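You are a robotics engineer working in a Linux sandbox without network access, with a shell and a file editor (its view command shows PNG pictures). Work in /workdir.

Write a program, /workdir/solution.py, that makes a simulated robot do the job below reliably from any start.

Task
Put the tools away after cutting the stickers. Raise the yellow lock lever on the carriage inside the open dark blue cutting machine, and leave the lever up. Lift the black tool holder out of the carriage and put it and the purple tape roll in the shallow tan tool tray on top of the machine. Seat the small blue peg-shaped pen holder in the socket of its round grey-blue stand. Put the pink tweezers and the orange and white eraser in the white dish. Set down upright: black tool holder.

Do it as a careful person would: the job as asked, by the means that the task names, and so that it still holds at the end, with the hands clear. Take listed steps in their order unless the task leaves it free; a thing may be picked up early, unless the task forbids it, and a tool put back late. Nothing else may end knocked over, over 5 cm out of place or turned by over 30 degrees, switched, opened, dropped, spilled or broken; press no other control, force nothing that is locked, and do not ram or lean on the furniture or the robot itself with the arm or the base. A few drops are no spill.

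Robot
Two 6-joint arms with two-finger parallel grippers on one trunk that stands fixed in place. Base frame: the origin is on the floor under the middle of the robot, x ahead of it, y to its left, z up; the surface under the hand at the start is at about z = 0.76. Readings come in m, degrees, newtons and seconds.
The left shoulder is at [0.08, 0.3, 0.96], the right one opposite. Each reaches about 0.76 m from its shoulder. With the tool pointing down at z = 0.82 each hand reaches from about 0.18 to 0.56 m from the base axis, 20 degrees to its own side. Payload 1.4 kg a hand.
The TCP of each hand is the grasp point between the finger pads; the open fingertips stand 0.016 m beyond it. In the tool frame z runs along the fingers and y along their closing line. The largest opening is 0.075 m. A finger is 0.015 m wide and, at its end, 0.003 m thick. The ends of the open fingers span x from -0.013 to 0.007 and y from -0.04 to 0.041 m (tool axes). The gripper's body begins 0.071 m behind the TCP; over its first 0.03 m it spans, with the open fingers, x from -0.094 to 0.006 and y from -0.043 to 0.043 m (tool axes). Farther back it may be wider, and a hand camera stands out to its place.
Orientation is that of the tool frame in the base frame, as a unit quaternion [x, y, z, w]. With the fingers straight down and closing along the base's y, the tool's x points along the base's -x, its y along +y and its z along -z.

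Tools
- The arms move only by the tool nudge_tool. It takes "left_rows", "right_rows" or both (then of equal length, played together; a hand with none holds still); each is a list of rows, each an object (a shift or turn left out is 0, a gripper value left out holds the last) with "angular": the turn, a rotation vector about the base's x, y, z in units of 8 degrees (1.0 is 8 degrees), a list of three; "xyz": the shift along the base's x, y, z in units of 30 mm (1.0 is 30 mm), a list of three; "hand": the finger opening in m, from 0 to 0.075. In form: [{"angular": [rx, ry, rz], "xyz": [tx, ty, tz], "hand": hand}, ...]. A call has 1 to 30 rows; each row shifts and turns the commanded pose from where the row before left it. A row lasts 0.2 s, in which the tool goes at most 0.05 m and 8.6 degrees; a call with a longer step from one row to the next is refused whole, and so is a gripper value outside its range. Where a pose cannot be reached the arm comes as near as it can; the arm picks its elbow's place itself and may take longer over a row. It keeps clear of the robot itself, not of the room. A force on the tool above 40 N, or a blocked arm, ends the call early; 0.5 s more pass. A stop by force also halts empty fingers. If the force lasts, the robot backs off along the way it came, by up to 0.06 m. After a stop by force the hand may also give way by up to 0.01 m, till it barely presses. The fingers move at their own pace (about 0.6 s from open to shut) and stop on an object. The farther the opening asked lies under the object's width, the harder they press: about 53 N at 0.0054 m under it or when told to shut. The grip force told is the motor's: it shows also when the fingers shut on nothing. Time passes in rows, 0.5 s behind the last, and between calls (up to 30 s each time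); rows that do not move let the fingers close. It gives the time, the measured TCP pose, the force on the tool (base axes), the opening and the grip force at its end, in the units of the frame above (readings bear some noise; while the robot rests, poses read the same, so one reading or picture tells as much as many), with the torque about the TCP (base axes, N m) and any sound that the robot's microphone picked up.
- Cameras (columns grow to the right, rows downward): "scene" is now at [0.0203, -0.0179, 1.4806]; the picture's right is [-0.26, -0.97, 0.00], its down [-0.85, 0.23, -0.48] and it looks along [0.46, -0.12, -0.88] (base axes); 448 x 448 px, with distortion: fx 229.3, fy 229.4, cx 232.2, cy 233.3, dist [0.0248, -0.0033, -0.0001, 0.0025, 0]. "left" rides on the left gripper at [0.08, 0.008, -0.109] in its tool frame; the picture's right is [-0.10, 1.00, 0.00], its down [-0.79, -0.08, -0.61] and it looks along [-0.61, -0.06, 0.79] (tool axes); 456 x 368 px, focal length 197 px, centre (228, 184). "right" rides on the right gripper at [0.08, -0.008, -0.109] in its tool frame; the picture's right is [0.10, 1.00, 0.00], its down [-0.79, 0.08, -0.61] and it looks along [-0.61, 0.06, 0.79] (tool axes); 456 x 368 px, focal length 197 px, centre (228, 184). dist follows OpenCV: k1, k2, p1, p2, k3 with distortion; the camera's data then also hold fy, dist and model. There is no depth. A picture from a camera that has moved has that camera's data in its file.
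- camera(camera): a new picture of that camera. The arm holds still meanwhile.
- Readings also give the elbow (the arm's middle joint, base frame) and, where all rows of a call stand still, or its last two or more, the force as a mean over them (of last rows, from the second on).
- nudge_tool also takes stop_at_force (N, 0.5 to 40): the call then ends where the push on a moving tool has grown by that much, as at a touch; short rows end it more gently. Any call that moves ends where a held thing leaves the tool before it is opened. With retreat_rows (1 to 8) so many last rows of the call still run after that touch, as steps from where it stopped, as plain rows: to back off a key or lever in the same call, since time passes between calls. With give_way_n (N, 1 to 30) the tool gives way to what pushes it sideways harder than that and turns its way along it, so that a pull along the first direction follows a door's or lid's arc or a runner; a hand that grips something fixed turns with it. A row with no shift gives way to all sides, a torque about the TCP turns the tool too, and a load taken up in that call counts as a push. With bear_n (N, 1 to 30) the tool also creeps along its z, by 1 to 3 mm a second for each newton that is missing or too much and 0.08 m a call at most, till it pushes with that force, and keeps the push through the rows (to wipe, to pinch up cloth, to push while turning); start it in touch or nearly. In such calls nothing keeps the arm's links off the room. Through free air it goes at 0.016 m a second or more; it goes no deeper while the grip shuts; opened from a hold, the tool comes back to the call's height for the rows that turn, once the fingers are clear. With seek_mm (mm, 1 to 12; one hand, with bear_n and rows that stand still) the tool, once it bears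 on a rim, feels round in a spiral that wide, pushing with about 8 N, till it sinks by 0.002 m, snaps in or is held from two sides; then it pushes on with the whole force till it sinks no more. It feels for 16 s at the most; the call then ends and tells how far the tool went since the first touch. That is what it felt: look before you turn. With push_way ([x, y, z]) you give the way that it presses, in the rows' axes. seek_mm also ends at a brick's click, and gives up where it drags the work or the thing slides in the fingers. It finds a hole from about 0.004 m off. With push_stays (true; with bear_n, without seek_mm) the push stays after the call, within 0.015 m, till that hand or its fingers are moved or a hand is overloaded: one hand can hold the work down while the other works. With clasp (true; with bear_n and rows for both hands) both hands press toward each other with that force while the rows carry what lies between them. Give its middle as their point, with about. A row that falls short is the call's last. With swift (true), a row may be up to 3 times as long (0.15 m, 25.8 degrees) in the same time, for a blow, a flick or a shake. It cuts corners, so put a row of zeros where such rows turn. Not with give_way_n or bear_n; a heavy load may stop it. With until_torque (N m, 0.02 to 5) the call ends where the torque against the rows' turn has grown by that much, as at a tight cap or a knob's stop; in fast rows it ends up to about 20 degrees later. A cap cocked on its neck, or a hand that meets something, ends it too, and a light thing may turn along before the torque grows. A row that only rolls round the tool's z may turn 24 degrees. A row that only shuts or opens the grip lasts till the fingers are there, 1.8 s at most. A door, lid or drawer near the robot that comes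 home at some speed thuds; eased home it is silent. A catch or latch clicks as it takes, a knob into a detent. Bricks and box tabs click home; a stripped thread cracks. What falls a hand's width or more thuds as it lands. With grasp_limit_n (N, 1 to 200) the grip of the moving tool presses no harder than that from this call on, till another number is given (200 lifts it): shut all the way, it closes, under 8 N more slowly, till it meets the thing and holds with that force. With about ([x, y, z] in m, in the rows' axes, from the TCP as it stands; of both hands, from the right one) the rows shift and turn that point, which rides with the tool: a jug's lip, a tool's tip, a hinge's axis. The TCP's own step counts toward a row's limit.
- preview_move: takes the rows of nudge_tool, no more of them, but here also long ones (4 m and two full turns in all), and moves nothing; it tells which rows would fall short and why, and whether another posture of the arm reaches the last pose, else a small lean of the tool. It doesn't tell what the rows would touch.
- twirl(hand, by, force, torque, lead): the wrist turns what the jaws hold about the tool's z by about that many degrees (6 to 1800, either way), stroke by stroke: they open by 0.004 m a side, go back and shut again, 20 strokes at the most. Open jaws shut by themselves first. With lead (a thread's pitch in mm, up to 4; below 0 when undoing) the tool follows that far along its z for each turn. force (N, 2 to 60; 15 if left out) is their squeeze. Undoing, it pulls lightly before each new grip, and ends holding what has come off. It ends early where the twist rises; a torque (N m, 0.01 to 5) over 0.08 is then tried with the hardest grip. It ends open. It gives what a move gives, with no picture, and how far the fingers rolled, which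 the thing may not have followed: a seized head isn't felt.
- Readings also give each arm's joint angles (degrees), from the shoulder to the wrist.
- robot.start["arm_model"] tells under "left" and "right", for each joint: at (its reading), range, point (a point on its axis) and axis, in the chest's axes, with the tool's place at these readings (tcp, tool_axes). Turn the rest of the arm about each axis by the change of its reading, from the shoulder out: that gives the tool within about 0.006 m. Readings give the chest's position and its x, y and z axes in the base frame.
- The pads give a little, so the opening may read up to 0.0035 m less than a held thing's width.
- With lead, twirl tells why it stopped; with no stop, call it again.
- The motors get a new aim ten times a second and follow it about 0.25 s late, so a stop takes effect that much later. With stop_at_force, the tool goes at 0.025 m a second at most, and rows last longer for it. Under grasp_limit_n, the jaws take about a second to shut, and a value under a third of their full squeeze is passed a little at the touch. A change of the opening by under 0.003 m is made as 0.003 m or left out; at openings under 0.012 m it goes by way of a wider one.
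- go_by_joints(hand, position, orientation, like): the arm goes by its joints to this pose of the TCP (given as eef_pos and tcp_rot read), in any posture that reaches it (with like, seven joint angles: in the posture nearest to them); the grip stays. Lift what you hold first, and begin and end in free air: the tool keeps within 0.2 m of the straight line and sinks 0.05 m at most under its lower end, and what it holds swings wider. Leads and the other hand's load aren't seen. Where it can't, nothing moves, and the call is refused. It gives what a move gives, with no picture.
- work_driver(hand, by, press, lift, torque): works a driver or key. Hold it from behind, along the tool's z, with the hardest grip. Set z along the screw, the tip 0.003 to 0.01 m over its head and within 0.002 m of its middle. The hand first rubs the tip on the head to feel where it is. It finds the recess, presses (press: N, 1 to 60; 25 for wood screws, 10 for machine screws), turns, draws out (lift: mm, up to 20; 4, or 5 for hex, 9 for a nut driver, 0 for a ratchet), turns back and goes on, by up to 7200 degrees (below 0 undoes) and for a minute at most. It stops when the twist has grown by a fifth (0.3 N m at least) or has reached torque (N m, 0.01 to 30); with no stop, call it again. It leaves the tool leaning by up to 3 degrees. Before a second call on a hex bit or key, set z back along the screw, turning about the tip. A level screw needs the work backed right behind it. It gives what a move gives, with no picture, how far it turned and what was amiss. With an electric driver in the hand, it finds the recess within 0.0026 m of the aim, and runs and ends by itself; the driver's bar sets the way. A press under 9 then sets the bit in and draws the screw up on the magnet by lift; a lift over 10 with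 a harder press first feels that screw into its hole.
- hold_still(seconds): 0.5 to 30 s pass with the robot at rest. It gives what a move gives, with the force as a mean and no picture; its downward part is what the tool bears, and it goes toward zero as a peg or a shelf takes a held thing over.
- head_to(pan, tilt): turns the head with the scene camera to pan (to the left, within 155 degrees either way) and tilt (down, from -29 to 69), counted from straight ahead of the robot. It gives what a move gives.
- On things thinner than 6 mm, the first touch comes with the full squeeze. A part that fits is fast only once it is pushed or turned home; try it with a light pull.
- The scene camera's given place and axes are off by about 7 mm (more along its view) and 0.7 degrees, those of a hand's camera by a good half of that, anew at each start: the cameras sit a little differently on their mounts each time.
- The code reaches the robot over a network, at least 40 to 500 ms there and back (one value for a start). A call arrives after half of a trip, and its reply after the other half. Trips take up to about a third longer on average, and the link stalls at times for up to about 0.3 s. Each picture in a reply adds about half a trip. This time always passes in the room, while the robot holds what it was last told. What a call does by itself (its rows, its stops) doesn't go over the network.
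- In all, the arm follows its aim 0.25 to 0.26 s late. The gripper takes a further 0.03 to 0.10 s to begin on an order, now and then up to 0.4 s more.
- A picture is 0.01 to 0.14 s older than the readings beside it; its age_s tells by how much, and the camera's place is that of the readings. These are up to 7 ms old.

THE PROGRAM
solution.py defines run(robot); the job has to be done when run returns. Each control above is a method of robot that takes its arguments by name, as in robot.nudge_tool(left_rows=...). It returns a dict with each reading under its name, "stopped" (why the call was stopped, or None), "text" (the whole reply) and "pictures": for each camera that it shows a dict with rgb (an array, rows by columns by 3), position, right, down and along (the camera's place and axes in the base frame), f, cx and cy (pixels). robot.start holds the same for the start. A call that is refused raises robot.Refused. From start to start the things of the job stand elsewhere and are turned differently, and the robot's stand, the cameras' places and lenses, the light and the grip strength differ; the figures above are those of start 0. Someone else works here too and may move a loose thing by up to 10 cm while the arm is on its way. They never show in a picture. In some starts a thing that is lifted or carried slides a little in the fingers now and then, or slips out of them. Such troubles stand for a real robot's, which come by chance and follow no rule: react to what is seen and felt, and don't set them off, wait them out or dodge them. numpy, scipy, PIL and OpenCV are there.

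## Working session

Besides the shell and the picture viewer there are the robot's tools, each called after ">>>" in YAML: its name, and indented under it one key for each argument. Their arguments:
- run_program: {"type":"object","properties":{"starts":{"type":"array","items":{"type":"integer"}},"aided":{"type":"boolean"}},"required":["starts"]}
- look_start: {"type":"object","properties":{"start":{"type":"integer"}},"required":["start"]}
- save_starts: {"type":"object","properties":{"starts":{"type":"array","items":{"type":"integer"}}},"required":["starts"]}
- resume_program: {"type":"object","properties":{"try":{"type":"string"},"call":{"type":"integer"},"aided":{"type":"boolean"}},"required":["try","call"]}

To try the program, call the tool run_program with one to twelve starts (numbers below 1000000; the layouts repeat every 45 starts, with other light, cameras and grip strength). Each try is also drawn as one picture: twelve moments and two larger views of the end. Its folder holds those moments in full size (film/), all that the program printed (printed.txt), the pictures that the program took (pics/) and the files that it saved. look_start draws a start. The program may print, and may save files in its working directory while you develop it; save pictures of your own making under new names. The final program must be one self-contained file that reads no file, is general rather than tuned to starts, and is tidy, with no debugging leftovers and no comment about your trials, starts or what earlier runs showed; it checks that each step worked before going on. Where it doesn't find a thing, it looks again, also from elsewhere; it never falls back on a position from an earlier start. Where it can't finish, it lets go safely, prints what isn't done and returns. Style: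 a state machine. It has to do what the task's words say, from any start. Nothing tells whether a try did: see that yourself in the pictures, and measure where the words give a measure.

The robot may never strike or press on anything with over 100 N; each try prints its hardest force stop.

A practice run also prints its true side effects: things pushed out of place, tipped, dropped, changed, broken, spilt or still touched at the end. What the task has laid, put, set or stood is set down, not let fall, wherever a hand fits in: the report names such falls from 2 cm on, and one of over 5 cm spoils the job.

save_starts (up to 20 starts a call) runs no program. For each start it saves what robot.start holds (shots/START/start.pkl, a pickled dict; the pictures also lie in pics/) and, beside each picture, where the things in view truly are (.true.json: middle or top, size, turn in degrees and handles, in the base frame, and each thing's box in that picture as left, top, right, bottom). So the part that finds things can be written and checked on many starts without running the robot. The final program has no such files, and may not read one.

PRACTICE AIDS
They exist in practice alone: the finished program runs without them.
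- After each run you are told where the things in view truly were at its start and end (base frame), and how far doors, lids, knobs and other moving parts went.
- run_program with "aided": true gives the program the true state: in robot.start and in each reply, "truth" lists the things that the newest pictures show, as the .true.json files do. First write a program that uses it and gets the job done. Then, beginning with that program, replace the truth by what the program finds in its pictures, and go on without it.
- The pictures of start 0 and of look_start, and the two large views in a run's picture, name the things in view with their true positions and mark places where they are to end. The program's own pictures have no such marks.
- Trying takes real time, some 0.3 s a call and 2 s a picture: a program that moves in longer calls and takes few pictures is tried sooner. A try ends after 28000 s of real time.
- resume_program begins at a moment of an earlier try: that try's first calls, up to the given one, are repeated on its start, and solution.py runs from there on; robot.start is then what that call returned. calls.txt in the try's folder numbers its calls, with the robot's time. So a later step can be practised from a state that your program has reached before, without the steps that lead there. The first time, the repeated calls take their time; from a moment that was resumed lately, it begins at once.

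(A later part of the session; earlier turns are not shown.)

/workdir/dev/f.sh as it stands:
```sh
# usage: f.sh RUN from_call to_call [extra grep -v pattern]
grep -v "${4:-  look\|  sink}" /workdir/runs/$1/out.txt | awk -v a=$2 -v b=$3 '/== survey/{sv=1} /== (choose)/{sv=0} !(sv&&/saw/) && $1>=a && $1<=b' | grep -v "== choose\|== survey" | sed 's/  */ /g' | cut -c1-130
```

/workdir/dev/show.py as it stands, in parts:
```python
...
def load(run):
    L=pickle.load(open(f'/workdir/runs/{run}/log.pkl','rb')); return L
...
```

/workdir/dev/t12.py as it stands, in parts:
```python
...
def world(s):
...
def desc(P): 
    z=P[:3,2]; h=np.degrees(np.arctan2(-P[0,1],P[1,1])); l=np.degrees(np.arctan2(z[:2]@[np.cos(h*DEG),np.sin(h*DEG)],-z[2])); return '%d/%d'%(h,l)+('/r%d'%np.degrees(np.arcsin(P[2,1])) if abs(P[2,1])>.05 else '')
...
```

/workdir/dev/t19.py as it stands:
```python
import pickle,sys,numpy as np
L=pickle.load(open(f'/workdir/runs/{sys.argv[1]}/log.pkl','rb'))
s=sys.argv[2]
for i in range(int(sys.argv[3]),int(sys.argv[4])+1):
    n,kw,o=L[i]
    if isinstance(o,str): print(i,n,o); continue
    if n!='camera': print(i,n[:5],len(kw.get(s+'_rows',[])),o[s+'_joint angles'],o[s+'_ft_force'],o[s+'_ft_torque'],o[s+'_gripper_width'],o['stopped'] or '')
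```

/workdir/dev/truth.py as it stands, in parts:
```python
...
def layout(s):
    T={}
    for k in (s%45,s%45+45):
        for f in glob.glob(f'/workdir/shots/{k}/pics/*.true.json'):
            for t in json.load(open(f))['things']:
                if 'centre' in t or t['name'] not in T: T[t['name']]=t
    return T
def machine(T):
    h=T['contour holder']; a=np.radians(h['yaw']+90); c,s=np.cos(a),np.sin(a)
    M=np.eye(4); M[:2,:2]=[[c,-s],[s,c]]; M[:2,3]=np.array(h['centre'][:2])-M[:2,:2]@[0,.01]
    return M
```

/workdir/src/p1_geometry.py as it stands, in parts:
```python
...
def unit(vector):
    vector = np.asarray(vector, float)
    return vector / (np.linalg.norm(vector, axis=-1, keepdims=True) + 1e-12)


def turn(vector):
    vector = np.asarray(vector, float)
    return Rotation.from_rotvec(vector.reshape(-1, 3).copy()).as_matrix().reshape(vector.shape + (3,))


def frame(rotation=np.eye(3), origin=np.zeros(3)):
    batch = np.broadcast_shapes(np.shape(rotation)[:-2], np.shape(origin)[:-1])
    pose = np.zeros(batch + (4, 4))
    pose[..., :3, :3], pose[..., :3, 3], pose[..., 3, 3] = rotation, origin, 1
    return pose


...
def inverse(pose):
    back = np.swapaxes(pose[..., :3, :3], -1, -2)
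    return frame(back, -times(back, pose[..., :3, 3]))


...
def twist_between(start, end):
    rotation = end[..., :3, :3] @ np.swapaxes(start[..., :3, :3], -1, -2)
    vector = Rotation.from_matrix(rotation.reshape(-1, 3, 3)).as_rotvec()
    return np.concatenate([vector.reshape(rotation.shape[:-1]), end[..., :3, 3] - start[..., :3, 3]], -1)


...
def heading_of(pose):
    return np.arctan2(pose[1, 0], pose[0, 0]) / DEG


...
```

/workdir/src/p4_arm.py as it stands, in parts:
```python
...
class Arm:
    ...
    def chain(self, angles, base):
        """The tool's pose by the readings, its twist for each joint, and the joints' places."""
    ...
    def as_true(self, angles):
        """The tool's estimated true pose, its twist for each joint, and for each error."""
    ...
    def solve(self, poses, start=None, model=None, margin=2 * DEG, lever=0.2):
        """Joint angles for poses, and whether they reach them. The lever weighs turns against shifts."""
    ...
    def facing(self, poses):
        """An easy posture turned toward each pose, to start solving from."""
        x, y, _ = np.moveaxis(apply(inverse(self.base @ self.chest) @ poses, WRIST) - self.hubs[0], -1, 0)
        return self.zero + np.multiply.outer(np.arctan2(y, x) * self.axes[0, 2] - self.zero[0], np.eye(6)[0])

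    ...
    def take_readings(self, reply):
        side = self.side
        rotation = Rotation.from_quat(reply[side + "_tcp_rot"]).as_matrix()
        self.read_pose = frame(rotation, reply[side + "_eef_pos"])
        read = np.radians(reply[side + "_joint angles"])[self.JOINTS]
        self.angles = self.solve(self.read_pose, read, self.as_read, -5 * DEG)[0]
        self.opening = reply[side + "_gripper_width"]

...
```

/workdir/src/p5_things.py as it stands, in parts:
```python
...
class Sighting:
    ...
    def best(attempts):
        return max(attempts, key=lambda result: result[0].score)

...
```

>>> run_program:
  starts: [12]
  aided: true

```text
start 12: the program ran to its end; ended at 47 s after 30 calls; force stops 0; side effects: none; picture: runs/016_start12/film.png
truly, at the start (base frame, m): washi tape middle [0.553, 0.5, 0.767], turned -46.0 degrees; plotter tool tray top [0.803, 0.15, 0.886], turned -90.0 degrees; holder lock lever middle [0.728, 0.046, 0.84], turned to 0.0 degrees (shut 0.0, open 75.0); contour holder middle [0.729, 0.06, 0.829], turned -90.0 degrees; pen holder middle [0.416, 0.201, 0.785], turned -162.0 degrees; holder stand top [0.49, 0.15, 0.764], turned -90.0 degrees; craft tweezers middle [0.457, -0.084, 0.761], turned 103.0 degrees; sorting dish middle [0.49, -0.385, 0.781], turned 164.0 degrees; eraser middle [0.468, -0.243, 0.766], turned -47.0 degrees; holder stand middle [0.49, 0.15, 0.775], turned -90.0 degrees; tweezer leg middle [0.459, -0.092, 0.765], turned to -0.0 degrees (shut 0.0, open 3.0); plotter front cover middle [0.596, 0.05, 0.783], turned to 119.6 degrees (shut 0.0, open 120.0); notebook cover middle [0.762, -0.408, 0.772], turned to -0.0 degrees (shut 0.0, open 180.0); flowered notebook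 middle [0.762, -0.408, 0.765], turned -104.0 degrees; plotter carriage middle [0.751, 0.059, 0.837], slid to 0.09 (shut -0.052, open 0.252)
truly, at the end (base frame, m): washi tape middle [0.553, 0.5, 0.767], turned -46.0 degrees; plotter tool tray top [0.803, 0.15, 0.886], turned -90.0 degrees; holder lock lever middle [0.728, 0.046, 0.84], turned to 0.0 degrees (shut 0.0, open 75.0); contour holder middle [0.729, 0.06, 0.829], turned -90.0 degrees; pen holder middle [0.416, 0.201, 0.785], turned -162.0 degrees; holder stand top [0.49, 0.15, 0.764], turned -90.0 degrees; craft tweezers middle [0.457, -0.084, 0.761], turned 103.0 degrees; sorting dish middle [0.49, -0.385, 0.781], turned 164.0 degrees; eraser middle [0.468, -0.243, 0.766], turned -47.0 degrees; tweezer leg middle [0.459, -0.092, 0.765], turned to -0.0 degrees (shut 0.0, open 3.0); plotter carriage middle [0.751, 0.059, 0.837], slid to 0.09 (shut -0.052, open 0.252); craft plotter middle [0.761, 0.05, 0.829], turned -90.0 degrees; data lead middle [0.785, 0.519, 0.763]; plotter front cover middle [0.596, 0.05, 0.783], turned to 119.6 degrees (shut 0.0, open 120.0); holder stand middle [0.49, 0.15, 0.775], turned -90.0 degrees; steel ruler middle [0.864, 0.503, 0.766], turned -174.0 degrees
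truly, parts that move: holder lock lever turns from 0 (shut) to 75 (open) degrees: 0 at the start, 0 to 0 on the way, 0 at the end; tweezer leg turns from 0 (shut) to 3 (open) degrees: -0 at the start, -0 to -0 on the way, -0 at the end; plotter front cover turns from 0 (shut) to 120 (open) degrees: 119.6 at the start, 119.6 to 119.6 on the way, 119.6 at the end; notebook cover turns from 0 (shut) to 180 (open) degrees: -0 at the start, -0 to -0 on the way, -0 at the end; plotter carriage slides from -52 (shut) to 252 (open) mm: 90 at the start, 90 to 90 on the way, 90 at the end; feed key slides from 0 (shut) to 2 (open) mm: -0 at the start, -0 to -0 on the way, -0 at the end
3. -1.  1.] [40.5, 73.4, 2.1] [-4.  0.  0.] lean 64.0 
[0.706 0.3   0.97 ] [-1. -2.  4.] [42.0, 70.8, 2.4] [-6. -0. -2.] lean 64.8 
[0.712 0.3   0.97 ] [-0. -2.  5.] [43.9, 67.4, 3.9] [-6.  0. -0.] lean 64.8 
[0.718 0.3   0.97 ] [-1. -1.  5.] [45.3, 64.9, 4.9] [-9. -0. -1.] lean 64.8 
[0.724 0.3   0.97 ] [-1. -2.  5.] [47.1, 61.9, 6.1] [-14.   0.  -2.] lean 64.9 
[0.73 0.3  0.97] [ 0. -2.  5.] [49.2, 58.2, 7.8] [-8. -1. -1.] lean 64.8 
[0.736 0.3   0.97 ] [ 0. -2.  6.] [51.0, 54.6, 9.5] [-10.   0.  -1.] lean 64.9 
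[0.742 0.3   0.97 ] [ 1. -2.  6.] [53.3, 50.6, 11.3] [-16.   1.  -2.] lean 64.8 
[0.748 0.3   0.97 ] [-1. -1.  6.] [55.1, 47.1, 13.0] [-9.  0. -1.] lean 64.8 
[0.754 0.3   0.97 ] [ 0. -2.  6.] [58.0, 41.6, 15.5] [-12.  -0.  -1.] lean 64.8 
every row is in reach
[0.76 0.3  0.97] [ 1. -1.  7.] [61.3, 35.3, 18.5] [-3. -0.  1.] lean 64.9 
[0.766 0.3   0.97 ] [-1. -1. -2.] [66.3, 26.5, 23.7] [ 4. -1.  1.] lean 63.5 
[0.772 0.3   0.97 ] [-1. -2. 18.] [69.7, 17.2, 26.8] [-5.  0.  1.] lean 66.3 
left hand would fall short: row 1 (row 1: the arm is stretched; short by 0.008 m and 0.0 degrees; no clear posture reaches the last pose from here; it does with the tool turned by [0.0, -30.0, 0.0] degrees about the base axes)
[0.778 0.3   0.97 ] [-5. -1. 12.] [71.0, 15.9, 27.0] [-2. -0.  2.] lean 66.2 
[0.784 0.3   0.97 ] [-12.  -1.   5.] [71.3, 16.2, 27.2] [-4.  1.  2.] lean 65.3 
[0.79 0.3  0.97] [-20.  -1.  -8.] [72.2, 16.1, 28.1] [-3. -1.  0.] lean 63.6 
left hand would fall short: row 1 (row 1: the arm is stretched; short by 0.005 m and 0.0 degrees; no clear posture reaches the last pose from here; it does with the tool turned by [0.0, -30.0, 0.0] degrees about the base axes)
[0.796 0.3   0.97 ] [-24.  -1.   2.] [71.8, 15.5, 27.5] [-3. -0.  1.] lean 65.1 
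[0.784 0.3   0.97 ] [-22.  -1.   1.] [60.9, 37.6, 16.2] [12.  0.  2.] lean 65.3 
[0.772 0.3   0.97 ] [-23.  -1. -13.] [56.5, 48.2, 11.5] [8. 1. 0.] lean 63.9 
[0.76 0.3  0.97] [-23.  -1. -13.] [52.6, 55.3, 8.4] [ 8.  0. -0.] lean 63.8 
[0.748 0.3   0.97 ] [-23.  -1. -13.] [48.8, 62.0, 5.5] [ 9. -0.  0.] lean 63.8 
[0.736 0.3   0.97 ] [-23.  -1. -13.] [45.6, 67.9, 2.9] [ 8. -0.  0.] lean 63.8 
[0.786 0.3   0.97 ] [-24.  -1.   7.] [61.2, 36.0, 17.2] [-9.  0. -1.] lean 65.6 
[0.736 0.3   0.97 ] [-23.  -1. -12.] [45.3, 67.9, 3.0] [8. 0. 0.] lean 63.8 
[0.776 0.3   0.97 ] [-23.  -1.   5.] [56.8, 44.5, 13.3] [-4. -0.  0.] lean 65.3 
[0.736 0.3   0.97 ] [-23.  -0. -14.] [45.4, 68.2, 2.6] [ 6.  1. -1.] lean 63.8
```

```bash
cd /workdir/dev && cat > t21.py <<'E'
from t12 import *
def elbow(a,P):
    q,ok=a.solve(P,a.facing(P),margin=-1*DEG); e=a.as_true(q)[0]
    # radial margin (mm) to elbow 22
    miss=np.linalg.norm(e[...,:3,3]-P[...,:3,3],axis=-1)
    return (520*(np.cos(11*DEG)-np.cos(q[...,2]/2))-miss*1e3)
rows=[]
for s in list(range(45))+[45,46,68,70]:
    A,th=world(s); best=lambda f:max(elbow(a,f()).max() for a in A)
    H=np.arange(-60,61,5)
    tip=lambda p,l,pad:(lambda:frame(aim(H,H*0+l),np.array(p)*MM-aim(H,H*0+l)@np.array(pad)*MM))
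    rows.append((best(tip((10,-26,844),61,(0,0,16))),best(tip((0,10,845),64,(-1,0,10))),max(best(tip((57,y,927),64,(-1,0,10))) for y in(25,100,175)),s,np.round(A[0].base[:2,3]*1e3),round(heading_of(A[0].base))))
for r in sorted(rows)[:16]: print('lever %.0f sleeve %.0f tray %.0f'%r[:3],*r[3:])
for r in rows:
    if r[3] in(0,45,1,46,23,68,25,70): print(r[3:])
E
export OMP_NUM_THREADS=1; python t21.py
```

```text
lever 5 sleeve 46 tray -5 12 [-729.  -50.] 0
lever 5 sleeve 46 tray -2 20 [-729.  -50.] 0
lever 6 sleeve 46 tray -5 22 [-729.  -50.] 0
lever 46 sleeve 98 tray 209 2 [-529.  450.] -45
lever 71 sleeve 104 tray 68 7 [-679.  -50.] 0
lever 72 sleeve 80 tray 59 35 [-679.   -0.] 0
lever 72 sleeve 80 tray 59 13 [-679.   -0.] 0
lever 72 sleeve 80 tray 59 27 [-679.   -0.] 0
lever 72 sleeve 80 tray 59 31 [-679.   -0.] 0
lever 72 sleeve 80 tray 59 46 [-679.   -0.] 0
lever 72 sleeve 80 tray 59 14 [-679.   -0.] 0
lever 72 sleeve 80 tray 59 15 [-679.   -0.] 0
lever 72 sleeve 81 tray 59 19 [-679.   -0.] 0
lever 72 sleeve 80 tray 59 32 [-679.   -0.] 0
lever 72 sleeve 80 tray 59 37 [-679.   -0.] 0
lever 72 sleeve 81 tray 59 5 [-679.   -0.] 0
(0, array([-579.,  100.]), 0)
(1, array([-679.,   -0.]), 0)
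(23, array([-629.,   50.]), 0)
(25, array([-779.,    0.]), -45)
(45, array([-579.,  100.]), 0)
(46, array([-679.,   -0.]), 0)
(68, array([-629.,   50.]), 0)
(70, array([-779.,    0.]), -45)
```

```bash
cd /workdir/dev && cat > t21.py <<'E'
from t12 import *
def margin(a,p,l,pad,roll=0,el=20):
    a.limits[0,2]=el*DEG; p=np.array(p)*MM; out=unit((p-a.shoulder)*[1,1,0]); h=np.degrees(np.arctan2(out[1],out[0]))
    d=np.arange(-60,120,1.); R=aim(h,l)@turn([0,0,roll*DEG]); P=frame(R,p-R@np.array(pad)*MM+np.outer(d*MM,out))
    q,ok=a.solve(P,a.facing(P),margin=0); return d[ok].max() if ok.any() else -99
if __name__=='__main__':
  for s in (12,7,1,2,25):
    A,th=world(s); b=lambda *x:max(margin(a,*x) for a in A)
    print(s,'lever',[b((6,-26,844),l,(0,0,16)) for l in(55,61,67)],'sleeve',[b((0,10,845),l,(-1,0,10)) for l in(58,64,68)],'tray',[[max(b((52,y,927),l,(-1,0,10)) for y in(25,185)) for l in(64,68,72,76,85)]])
  A,th=world(12)
  for roll in(0,30,-30,45,-45,60,-60,90,-90): print(roll,[margin(A[0],(6,-26,844),l,(0,0,16),roll) for l in(55,61,67,73,79,85)])
E
python t21.py; python - <<'E'
import pickle,numpy as np
S=pickle.load(open('/workdir/shots/12/start.pkl','rb')); m=S['arm_model']['left']; print(m)
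E
```

```text
12 lever [np.float64(-13.0), np.float64(7.0), np.float64(24.0)] sleeve [np.float64(11.0), np.float64(30.0), np.float64(40.0)] tray [[np.float64(5.0), np.float64(18.0), np.float64(29.0), np.float64(39.0), np.float64(56.0)]]
7 lever [np.float64(33.0), np.float64(53.0), np.float64(71.0)] sleeve [np.float64(59.0), np.float64(77.0), np.float64(87.0)] tray [[np.float64(55.0), np.float64(68.0), np.float64(79.0), np.float64(89.0), np.float64(106.0)]]
1 lever [np.float64(34.0), np.float64(54.0), np.float64(72.0)] sleeve [np.float64(39.0), np.float64(57.0), np.float64(68.0)] tray [[np.float64(48.0), np.float64(61.0), np.float64(73.0), np.float64(83.0), np.float64(99.0)]]
2 lever [np.float64(12.0), np.float64(33.0), np.float64(50.0)] sleeve [np.float64(54.0), np.float64(72.0), np.float64(83.0)] tray [[np.float64(119.0), np.float64(119.0), np.float64(119.0), np.float64(119.0), np.float64(119.0)]]
25 lever [np.float64(119.0), np.float64(119.0), np.float64(119.0)] sleeve [np.float64(119.0), np.float64(119.0), np.float64(119.0)] tray [[np.float64(119.0), np.float64(119.0), np.float64(119.0), np.float64(119.0), np.float64(119.0)]]
0 [np.float64(-13.0), np.float64(7.0), np.float64(24.0), np.float64(38.0), np.float64(49.0), np.float64(55.0)]
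30 [np.float64(-10.0), np.float64(10.0), np.float64(27.0), np.float64(40.0), np.float64(49.0), np.float64(55.0)]
-30 [np.float64(-10.0), np.float64(10.0), np.float64(27.0), np.float64(40.0), np.float64(49.0), np.float64(55.0)]
45 [np.float64(-6.0), np.float64(13.0), np.float64(29.0), np.float64(41.0), np.float64(50.0), np.float64(54.0)]
-45 [np.float64(-6.0), np.float64(13.0), np.float64(29.0), np.float64(41.0), np.float64(50.0), np.float64(54.0)]
60 [np.float64(0.0), np.float64(18.0), np.float64(32.0), np.float64(43.0), np.float64(50.0), np.float64(53.0)]
-60 [np.float64(0.0), np.float64(18.0), np.float64(32.0), np.float64(43.0), np.float64(50.0), np.float64(53.0)]
90 [np.float64(14.0), np.float64(29.0), np.float64(40.0), np.float64(48.0), np.float64(52.0), np.float64(51.0)]
-90 [np.float64(14.0), np.float64(29.0), np.float64(40.0), np.float64(48.0), np.float64(52.0), np.float64(51.0)]
{'at': [0.28, 26.57, 0.0, 92.48, 61.64, 90.33, -0.3], 'range': [[-148.0, 173.0], [-88.0, 118.0], [0.0, 0.0], [2.0, 175.0], [-88.0, 88.0], [2.0, 178.0], [-118.0, 118.0]], 'point': [[0.06, 0.3, -0.0409], [0.08, 0.2999, 0.0], [0.08, 0.2999, 0.0], [0.1981, 0.2993, 0.2361], [0.4414, 0.2981, 0.1696], [0.48, 0.298, 0.0951], [0.4401, 0.2984, 0.0603]], 'axis': [[0.0, 0.0, -1.0], [0.0048, 1.0, 0.0], [0.0, 0.0, 0.0], [0.0048, 1.0, 0.0], [0.0048, 1.0, 0.0], [0.9999, -0.0048, -0.012], [0.012, -0.0059, 0.9999]], 'slides': [False, False, False, False, False, False, False], 'tcp': [0.3945, 0.2996, -0.0701], 'tool_axes': [[-0.9999, 0.0101, 0.0121], [0.0102, 0.9999, 0.0058], [-0.012, 0.0059, -0.9999]]}
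```

```bash
cd /workdir/dev && cat > t22.py <<'E'
from t12 import *
L=pickle.load(open(f'/workdir/runs/{sys.argv[1]}/log.pkl','rb')); s=sys.argv[2]
a=Arm(types.SimpleNamespace(start=L[0][2]),s); B=inverse(machine(layout(int(sys.argv[1].split('start')[1])%45))); a.base=B
for i,(n,kw,o) in enumerate(L[1:],1):
    if isinstance(o,str): continue
    if s+'_eef_pos' in o: a.take_readings(o); last=o
    if n=='camera' and kw['camera']==s and 'est' in o and o['est'].get('sure') and i in map(int,sys.argv[3:]):
        P=o['est']['pose']; q,ok=a.solve(P,a.angles,lambda q:a.chain(q,B)[:2],-5*DEG)
        print(i,desc(P),P[:3,3]*1e3,'true-read',fmt(B@a.read_pose,P),'q',a.angles/DEG,'dq',(q-a.angles)/DEG)
E
python t22.py 015_start12 left 20 25 38 41 48 61 74 95 100 108 110 127 158 185 298 315; python t22.py 014_start12 left $(seq 10 50)
```

```text
20 -19/64 [-32.38   9.16 855.61] true-read [  0.27  -4.71   0.46 -11.78  -6.44  17.91] q [19.34 66.16 53.88 -0.02 88.05  1.32] dq [ 1.53 -6.16 11.39 -9.55  2.63 -0.73]
25 -20/64 [-23.46   7.82 857.31] true-read [  0.36  -4.75   0.32 -12.36  -6.88  18.01] q [19.12 68.85 48.56  2.06 87.91  1.13] dq [  1.55  -6.84  12.81 -10.31   2.55  -0.88]
38 -19/67 [-86.26  14.73 904.76] true-read [  0.13  -4.77   0.78 -10.76  -3.27  18.86] q [ 21.13  47.32  80.72 -10.73  89.65   2.06] dq [ 1.43 -4.43  7.17 -7.14  2.8  -0.78]
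41 -19/66 [-63.71  12.68 872.97] true-read [  0.19  -4.75   0.44 -11.81  -6.12  18.67] q [ 20.11  55.41  73.04 -10.85  88.75   1.9 ] dq [ 1.6  -4.69  8.16 -7.85  2.65 -0.82]
48 -20/67 [-25.05   6.84 850.71] true-read [  0.17  -4.76   0.39 -12.25  -6.26  18.91] q [19.4  67.83 54.22 -4.93 88.33  1.11] dq [ 1.47 -6.08 11.36 -9.69  2.45 -0.84]
61 -20/67 [-23.14   6.21 854.12] true-read [  0.24  -4.69   0.28 -12.54  -6.49  18.42] q [19.34 68.13 52.71 -3.75 88.24  1.24] dq [ 1.48 -6.23 11.66 -9.75  2.37 -0.92]
74 -20/67 [-22.33   6.38 856.46] true-read [  0.18  -4.66   0.36 -12.63  -6.02  18.66] q [19.36 67.98 52.93 -4.32 88.31  1.19] dq [ 1.44 -6.25 11.66 -9.72  2.38 -0.87]
95 -20/64 [-28.19   9.8  858.58] true-read [  0.29  -4.76   0.44 -12.09  -6.5   18.18] q [19.09 67.09 51.58  1.09 87.71  1.12] dq [ 1.53 -6.51 12.07 -9.93  2.62 -0.77]
100 -19/64 [-10.64   9.58 857.08] true-read [  0.37  -4.64   0.4  -14.84  -6.82  17.68] q [18.51 75.87 33.98 10.21 87.48  0.94] dq [  1.58 -10.14  19.51 -13.62   2.63  -0.74]
108 -19/64 [-156.26  153.88  889.88] true-read [ 1.11 -4.84  0.46 -9.46 -2.82 17.58] q [  6.31  29.95 112.36 -21.37  76.44  -4.59] dq [ 1.19 -4.19  5.82 -6.15  2.26 -0.7 ]
110 -19/62 [-151.95  154.52  848.04] true-read [ 1.16 -4.85  0.51 -8.85 -2.58 17.84] q [  6.24  36.7  112.13 -26.7   76.42  -4.88] dq [ 1.16 -3.92  6.   -6.61  2.31 -0.68]
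127 -15/33 [-196.19  167.09  937.63] true-read [ 1.29 -4.97 -0.38 -3.69 -0.91 10.53] q [ 8.33 30.76 79.53 40.75 84.66 -4.19] dq [ 0.92 -5.21  6.95 -6.42  2.02 -0.59]
158 -17/50 [-148.12  150.09  876.68] true-read [ 1.19 -4.82 -0.11 -6.82 -3.71 15.18] q [ 8.04 35.04 96.29  2.83 81.27 -4.79] dq [ 1.21 -4.52  6.41 -6.38  2.09 -0.68]
185 0/33 [-239.19  449.43  926.14] true-read [ 3.64 -3.17 -0.6  -6.69  8.83  8.24] q [-27.34  31.24  80.77  41.71  73.65 -21.48] dq [-0.85 -4.42  5.91 -5.39  0.85 -2.18]
298 -14/34 [-349.53   16.06  929.79] true-read [-0.81 -4.77 -0.61 -5.73 -9.04 12.09] q [ 36.86  12.45 107.01  32.76 100.36  20.15] dq [ 2.76 -3.64  3.13 -3.59  3.08  0.73]
315 -15/82/r10 [ 43.2   71.13 960.19] true-read [  0.2   -3.87   0.49 -22.9   -7.47  18.69] q [13.47 75.5  27.04 -1.15 88.94 -9.68] dq [  1.52 -12.97  24.83 -15.57   2.18  -0.79]
13 -14/51 [-178.48   42.67 1018.83] true-read [ 0.19 -4.54  0.13 -7.28 -4.43 16.33] q [23.73 27.57 74.89 31.24 96.64  6.25] dq [ 1.61 -4.42  5.26 -4.95  2.67 -0.38]
15 -20/56 [-81.51  12.5  911.44] true-read [ 0.44 -4.69  0.18 -9.71 -6.6  16.84] q [20.84 52.41 61.48 13.92 89.26  1.83] dq [ 1.63 -5.49  8.94 -7.66  2.72 -0.68]
18 -19/54 [-54.93  16.28 862.42] true-read [  0.41  -4.8    0.15 -10.03  -7.42  16.02] q [19.44 64.65 47.97 17.27 88.33  1.28] dq [  1.61  -7.01  12.72 -10.08   2.64  -0.54]
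32 -14/46 [-171.55   57.8   932.37] true-read [ 0.42 -4.84  0.11 -6.45 -4.2  14.87] q [20.85 33.22 83.08 22.04 92.7   5.67] dq [ 1.54 -4.63  6.18 -5.91  2.71 -0.31]
34 -20/57 [-83.05  13.62 903.79] true-read [ 0.31 -4.84  0.46 -8.55 -4.18 17.29] q [21.05 51.57 65.62  9.58 89.36  1.92] dq [ 1.39 -5.22  8.54 -7.7   2.69 -0.66]
37 -20/57 [-54.39  13.12 865.36] true-read [ 0.38 -4.7   0.19 -9.99 -6.48 16.26] q [19.75 61.88 55.05  9.42 88.26  1.14] dq [ 1.51 -5.99 10.76 -9.04  2.53 -0.7 ]
39 -20/58 [-34.86   8.38 854.79] true-read [  0.49  -4.74   0.23 -11.86  -7.12  16.59] q [19.41 70.65 40.42 15.06 87.97  1.07] dq [  1.61  -8.34  15.64 -11.57   2.69  -0.71]
```

```bash
cd /workdir/dev && cat > t23.py <<'E'
from t12 import *
for run in sys.argv[1:]:
  L=pickle.load(open(f'/workdir/runs/{run}/log.pkl','rb'))
  for s in('left','right'):
    a=Arm(types.SimpleNamespace(start=L[0][2]),s); B=inverse(machine(layout(int(run.split('start')[1])%45))); a.base=B; H=[];y=[]
    for i,(n,kw,o) in enumerate(L[1:],1):
        if isinstance(o,str): continue
        if s+'_eef_pos' in o: a.take_readings(o)
        if n=='camera' and kw['camera']==s and 'est' in o and o['est'].get('sure',i>14):
            P,_,E=a.as_true(a.angles); w=np.r_[[.2]*3,1,1,1]/.001; H.append(E[:,:15]*w[:,None]); y.append(twist_between(P,o['est']['pose'])*w)
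    if len(H)<4: continue
    H=np.concatenate(H); y=np.concatenate(y); pr=Arm.LASTING*np.r_[[3]*6,[1]*6,2,2,3]; x=np.linalg.solve(H.T@H+np.diag(pr**-2),H.T@y)
    print(run,s,len(y)//6,'dq',x[:6]/DEG,'shift',x[12:]*1e3,'rms %.1f'%(y-H@x).std())
E
python t23.py 015_start12 014_start12 015_start2 015_start25 015_start4 014_start26 014_start23 008_start3 008_start7 008_start29 008_start30 008_start37 2>&1 | cut -c1-150; python - <<'E'
import pickle,numpy as np
for s in (12,57,20,22,4):
    try: S=pickle.load(open(f'/workdir/shots/{s}/start.pkl','rb')); print(s,S['chest position'],S['pictures']['scene']['position'],S['left_eef_pos'])
    except Exception as e: print(e)
E
```

```text
015_start12 left 52 dq [ 0.68  0.25 -0.4  -4.31  2.4  -0.98] shift [-22.68  -2.06   4.75] rms 1.0
015_start12 right 14 dq [-0.76 -0.55  0.61 -0.9  -2.34 -0.54] shift [-1.93 -1.57  0.31] rms 0.9
014_start12 left 30 dq [ 0.69  0.39 -0.95 -4.01  2.22 -1.02] shift [-23.72  -0.49   3.84] rms 0.7
015_start2 left 18 dq [ 0.33  0.13 -0.13 -1.31  0.32  4.78] shift [0.2  7.23 1.8 ] rms 0.7
015_start2 right 22 dq [-0.35 -0.26  0.3   2.15  0.07 -2.75] shift [ 7.6  -5.14 -0.91] rms 1.1
015_start25 left 37 dq [0.26 0.23 0.39 2.77 1.86 2.1 ] shift [ 6.48 -8.77  2.13] rms 1.2
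015_start4 left 15 dq [-0.37  0.24  0.01 -0.05 -1.65  0.99] shift [-0.08  4.9   2.39] rms 0.7
015_start4 right 14 dq [ 0.11 -0.05 -0.02  0.63  0.97 -0.02] shift [ 1.7   1.91 -0.45] rms 0.6
014_start26 left 23 dq [ 0.04  0.54 -0.86  0.89 -1.63  1.09] shift [ 5.05  4.5  -0.15] rms 0.8
014_start26 right 14 dq [ 0.5  -0.19 -0.26 -0.32  1.52 -0.62] shift [-2.83  0.99 -2.74] rms 1.0
014_start23 left 16 dq [-0.55  0.43 -0.35 -0.25 -1.57 -1.09] shift [-2.5   0.9   1.53] rms 0.7
12 [0.0, 0.0001, 0.96] [0.033  0.0015 1.4916] [0.3944, 0.2995, 0.8898]
[Errno 2] No such file or directory: '/workdir/shots/57/start.pkl'
20 [-0.0001, 0.0, 0.96] [0.0295 0.0051 1.4876] [0.3168, 0.5476, 0.8879]
22 [0.0001, 0.0001, 0.96] [0.0413 0.0038 1.5038] [0.3982, 0.2987, 0.8854]
4 [-0.0, 0.0001, 0.9599] [ 0.0245 -0.0185  1.4847] [0.3972, 0.2988, 0.8855]
```

```bash
cd /workdir && dev/f.sh 015_start2 118 400 "xxxx" | grep -v "travelled\|== recover\|  sink\|look .* True" | cut -c1-100 | head -130
```

```text
119 234 == approach pen holder
122 247 saw pen holder 0.81 [-180 259 775] hd -117 LYING err [-1.7 -0.2]
122 247 SETBACK there is no way to take the pen holder
126 261 == approach pen holder
129 275 saw pen holder 0.84 [-182 260 775] hd -126 LYING err [-3. 0.8]
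129 275 plan left 54/-40
134 295 saw pen holder 0.91 [-179 258 772] hd 87 LYING err [-0.3 -0.5]
134 295 plan right 81/-17/r-19
139 316 saw pen holder 0.91 [-178 258 772] hd 90 LYING err [ 0.3 -0.6]
139 316 == grasp pen holder
141 319 saw pen holder 0.86 [-179 258 772] hd 88 LYING err [ 0. -0.9]
147 327 closing [-0.2 0.1 0.2 -0. 0.1 0.3]
148 328 closed 16.7 [-0.3 0.5 0.1 -1.5 -0.5 -0. ]
149 330 == carry pen holder
150 337 SLIDE? tool xyz, tilt [-5.8 3. 0.3 0.7] w 16.7
152 339 load err [-2.8 -2.4 -4.4] tilt est 0.6 true 1 w 16.7
152 339 saw stand 0.96 [-237 101 775] hd 0 err [2.1 0.9]
153 341 SLIDE? tool xyz, tilt [-0.3 -3.5 -1.7 0.6] w 16.7
153 341 == seat pen holder
155 343 load err [ 0.8 1.3 -1.3] tilt est 0.6 true 1 w 16.7
155 343 saw stand 0.95 [-237 100 775] hd 0 err [1.6 0.6]
156 346 sink [ 0.1 0.3 0. -0.1 -0.5 -1.2]
162 358 sink [ 0.4 0.3 -0. -0.5 -0.3 -0.2]
163 360 sink [ 0.1 0.4 0.2 -1.2 0.3 0.1]
167 366 == check pen holder
170 372 saw stand 0.88 [-241 99 775] hd 0 err [-1. 0.4]
170 372 doubtful []
174 383 == approach tweezers
176 394 saw tweezers 0.85 [-315 -193 763] hd -75 err [ 0.8 -0.5]
176 394 plan right -75/44
179 399 saw tweezers 0.75 [-317 -184 763] hd -75 err [-1.4 8.8]
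179 399 == grasp tweezers
181 402 saw tweezers 0.84 [-314 -195 763] hd -75 err [ 1.8 -2.2]
186 409 sink [ 0.1 0.1 -0. -0.1 0.7 1.5]
187 410 sink [ 0. 0. 0.1 -0.6 -0. 4.2]
188 411 closing [-0. 0.1 -0.1 -0.9 -0.5 0.4]
189 413 closed 9.1 [-0.2 -0.1 -0.2 -0.3 -1.5 1.5]
190 415 SLIDE? tool xyz, tilt [-2.8 -0.8 8.9 0.7] w 9.1
190 415 == carry tweezers
191 419 SLIDE? tool xyz, tilt [-4.6 4.9 8.8 -0.4] w 9.1
192 419 load err [-10.7 2.6 -1. ] tilt est 24.4 true 24 w 9.1
192 419 look right False 0.90 9 [0. 0. 0. 0. 0. 0.]
192 419 saw dish 0.79 [-174 -371 780] hd 0 err [ 3.8 -13.4]
192 419 == set_down tweezers
197 427 sink [-0. -0.1 -0.2 -0.5 -1.6 4. ]
199 429 heard : thud
201 433 == check tweezers
204 438 doubtful ['tweezers']
204 438 not seen tweezers None
206 441 doubtful ['tweezers']
206 441 not seen tweezers None
208 444 doubtful ['tweezers']
208 444 not seen tweezers None
211 451 == approach eraser
213 458 saw eraser 0.82 [-325 -370 766] hd 10 err [ 3.2 -2.1]
213 458 plan right -80/53
216 462 look right False 0.00 0 [0. 0. 0. 0. 0. 0.]
216 462 saw eraser 0.93 [-329 -370 766] hd 14 err [-0.1 -2.4]
216 462 == grasp eraser
218 465 look right False 0.00 0 [0. 0. 0. 0. 0. 0.]
218 465 saw eraser 0.76 [-331 -384 766] hd -11 err [ -2.2 -16.1]
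218 465 SETBACK the eraser has been moved
222 474 == approach eraser
224 481 saw eraser 0.83 [-325 -369 766] hd 15 err [ 3.4 -0.8]
224 481 plan right -10/48/r-12
227 487 look right False 0.55 61 [0. 0. 0. 0. 0. 0.]
227 487 saw eraser 0.83 [-323 -369 766] hd 12 err [ 5.9 -1.7]
227 487 == grasp eraser
229 489 look right False 0.44 48 [0. 0. 0. 0. 0. 0.]
229 489 saw eraser 0.80 [-322 -367 766] hd 15 err [6.3 0.2]
234 498 sink [-2. -1. 0. 5.2 -7.3 15.2]
235 500 closing [-2. -0.8 -0. 4.9 -6.8 12.6]
236 503 closed 0.0 [-2.2 -0.9 -0.2 4.4 -8. 10.7]
237 504 SETBACK the fingers did not get the eraser
241 514 == approach eraser
243 521 saw eraser 0.82 [-326 -380 766] hd 7 err [ 2.2 -1.3]
243 521 plan right -83/53
246 526 look right False 0.00 0 [0. 0. 0. 0. 0. 0.]
246 526 saw eraser 0.91 [-328 -382 766] hd 10 err [-0.3 -3.8]
246 526 == grasp eraser
248 528 look right False 0.00 0 [0. 0. 0. 0. 0. 0.]
248 528 saw eraser 0.79 [-330 -393 766] hd -11 err [ -2.4 -14.6]
248 528 SETBACK the eraser has been moved
252 538 == approach eraser
254 544 saw eraser 0.81 [-326 -380 766] hd 10 err [ 2.2 -1.4]
254 544 plan right -80/53
257 549 look right False 0.00 0 [0. 0. 0. 0. 0. 0.]
257 549 saw eraser 0.91 [-328 -381 766] hd 10 err [-0.4 -2.8]
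257 549 == grasp eraser
259 551 look right False 0.00 0 [0. 0. 0. 0. 0. 0.]
259 551 saw eraser 0.88 [-331 -386 766] hd 14 err [-3. -8.1]
264 559 sink [-1.3 -0.7 -0.2 1.4 -5.5 10.4]
265 560 closing [-1.4 -0.7 -0.2 3.3 -7.8 14.6]
266 564 closed 0.0 [-1.6 -0.9 -0. 3.9 -8.5 14.6]
267 566 SETBACK the fingers did not get the eraser
271 576 == approach eraser
273 582 saw eraser 0.82 [-325 -379 766] hd 14 err [ 2.4 -0.7]
273 582 plan right -77/53
276 587 look right False 0.00 0 [0. 0. 0. 0. 0. 0.]
276 587 saw eraser 0.91 [-328 -382 766] hd 9 err [-0.1 -4. ]
276 587 == grasp eraser
278 590 look right False 0.00 0 [0. 0. 0. 0. 0. 0.]
278 590 saw eraser 0.82 [-328 -393 766] hd -12 err [ -0.4 -14.6]
278 590 SETBACK the eraser has been moved
282 599 == approach eraser
284 606 saw eraser 0.82 [-326 -379 766] hd 14 err [ 1.9 -0.3]
284 606 plan right -11/54/r-12
287 611 look right False 0.60 65 [0. 0. 0. 0. 0. 0.]
287 611 saw eraser 0.82 [-325 -381 766] hd 10 err [ 2.6 -2.8]
287 611 == grasp eraser
289 613 look right False 0.44 48 [0. 0. 0. 0. 0. 0.]
289 613 saw eraser 0.76 [-321 -379 766] hd 9 err [ 6.9 -0.3]
297 626 sink [-0.6 -0.2 -0.3 0.2 -4.5 8.1]
298 627 closing [-1.4 -0.7 -0.3 3.3 -9.2 15.8]
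299 630 closed 0.0 [-1.1 -0.4 -0.4 2.3 -8.1 12.5]
300 632 SETBACK the fingers did not get the eraser
304 642 == approach eraser
306 648 saw eraser 0.83 [-326 -379 766] hd 12 err [ 2.3 -0.3]
306 648 plan right -78/53
309 653 look right False 0.00 0 [0. 0. 0. 0. 0. 0.]
309 653 saw eraser 0.91 [-328 -381 766] hd 10 err [ 0. -2.8]
309 653 == grasp eraser
311 655 look right False 0.00 0 [0. 0. 0. 0. 0. 0.]
311 655 saw eraser 0.78 [-328 -390 766] hd -11 err [ 0. -12.1]
311 655 SETBACK the eraser has been moved
315 665 == approach eraser
317 671 saw eraser 0.82 [-326 -379 766] hd 12 err [ 2.3 -0.4]
317 671 plan right -78/53
320 676 look right False 0.00 0 [0. 0. 0. 0. 0. 0.]
320 676 saw eraser 0.91 [-328 -381 766] hd 9 err [ 0.2 -2.9]
```

```bash
cd /workdir && python dev/show.py 015_start2 0 204 216 218 229 259 289 && dev/f.sh 015_start2 320 400 "xxxx" | grep -v "travelled\|== recover\|look .* True" | cut -c1-100 | head -40;  dev/f.sh 015_start2 96 118 "xxxx" | grep -v "travelled\|== recover\|look .* True" | cut -c1-100 | head -40; python dev/t19.py 015_start2 right 228 236
```

```text
320 676 look right False 0.00 0 [0. 0. 0. 0. 0. 0.]
320 676 saw eraser 0.91 [-328 -381 766] hd 9 err [ 0.2 -2.9]
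320 676 == grasp eraser
322 678 look right False 0.00 0 [0. 0. 0. 0. 0. 0.]
322 678 saw eraser 0.79 [-327 -380 766] hd 15 err [ 1.1 -2.2]
330 691 sink [-0.5 -0.5 0.2 2.4 -2.5 5. ]
331 692 closing [-0.9 -0.6 -0. 2.9 -5.7 8. ]
332 694 closed 61.2 [-0.7 -0.5 -0.1 3. -5.5 9.4]
333 696 SLIDE? tool xyz, tilt [15.4 3. -2.1 -0.8] w 61.2
333 696 == carry eraser
335 700 load err [ 5.3 -4.6 11.3] tilt est 11.2 true 11 w 61.2
335 700 look right False 0.81 17 [0. 0. 0. 0. 0. 0.]
335 700 saw dish 0.75 [-157 -376 780] hd 0 err [ 20.4 -17.9]
335 700 == set_down eraser
340 710 sink [-1.7 -1.5 -0.1 3. -7.6 16.2]
344 716 == check eraser
346 719 doubtful []
347 725 cpu 35
347 725 last contour holder [ 70. 157. 911.] 0
347 725 last washi tape [ 70. 42. 893.] 0
347 725 last pen holder [-240. 99. 789.] 0
347 725 last craft tweezers [-192. -339. 797.] 138
347 725 last eraser [-174. -378. 784.] 38
347 725 last holder stand [-240. 99. 775.] 0
347 725 last sorting dish [-177. -358. 781.] 0
 96 186 look left False 0.47 41 [0. 0. 0. 0. 0. 0.]
 96 186 holder match 0.71 20 [-0.8 1.7 3. ]
 96 186 doubtful []
 99 194 == approach pen holder
102 204 saw pen holder 0.87 [-180 258 772] hd 87 LYING err [-0.3 -0.4]
102 204 plan left -93/33
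105 209 saw pen holder 0.89 [-180 258 772] hd 87 LYING err [ 0.1 -0.7]
105 209 == grasp pen holder
107 211 saw pen holder 0.80 [-180 256 772] hd 86 LYING err [-0.2 -2.3]
112 218 closing [-0.1 -0.1 -0.2 0.2 -0.9 0.3]
113 219 closed 25.5 [-0.1 -0.1 -0.2 0.2 -0.8 0.1]
114 220 SETBACK the fingers did not get the pen holder
228 nudge 7 [-16.3, 75.6, 0.0, 33.0, 27.4, 63.4, -40.8] [-17.1, 4.4, 2.6] [-0.06, -0.11, 0.06] 0.0502 
230 nudge 5 [-16.6, 77.4, 0.0, 28.6, 31.0, 61.2, -43.8] [-5.6, 1.9, 1.8] [-0.02, -0.02, -0.08] 0.0502 
231 nudge 4 [-16.6, 79.3, 0.0, 28.7, 31.0, 61.2, -43.8] [4.7, -0.9, -1.2] [-0.02, 0.07, -0.08] 0.0502 
232 nudge 7 [-16.6, 78.5, 0.0, 27.4, 31.8, 60.9, -44.0] [-5.2, 1.4, -1.3] [-0.01, -0.03, 0.0] 0.0502 
233 nudge 6 [-16.5, 84.7, 0.0, 18.2, 34.9, 61.3, -43.7] [-3.6, 0.8, 0.7] [0.02, -0.06, 0.0] 0.0502 
234 nudge 6 [-16.4, 85.4, 0.0, 16.6, 33.5, 61.4, -43.7] [-3.0, 1.2, 2.3] [-0.04, -0.07, 0.0] 0.0502 
235 nudge 2 [-16.4, 86.4, 0.0, 14.4, 34.8, 61.4, -43.8] [0.8, 0.1, -4.1] [0.02, 0.12, 0.09] 0.0502 
236 nudge 2 [-16.4, 83.6, 0.0, 21.0, 30.7, 61.5, -43.7] [0.3, 0.5, -1.1] [-0.02, -0.06, 0.01] 0.0 
```

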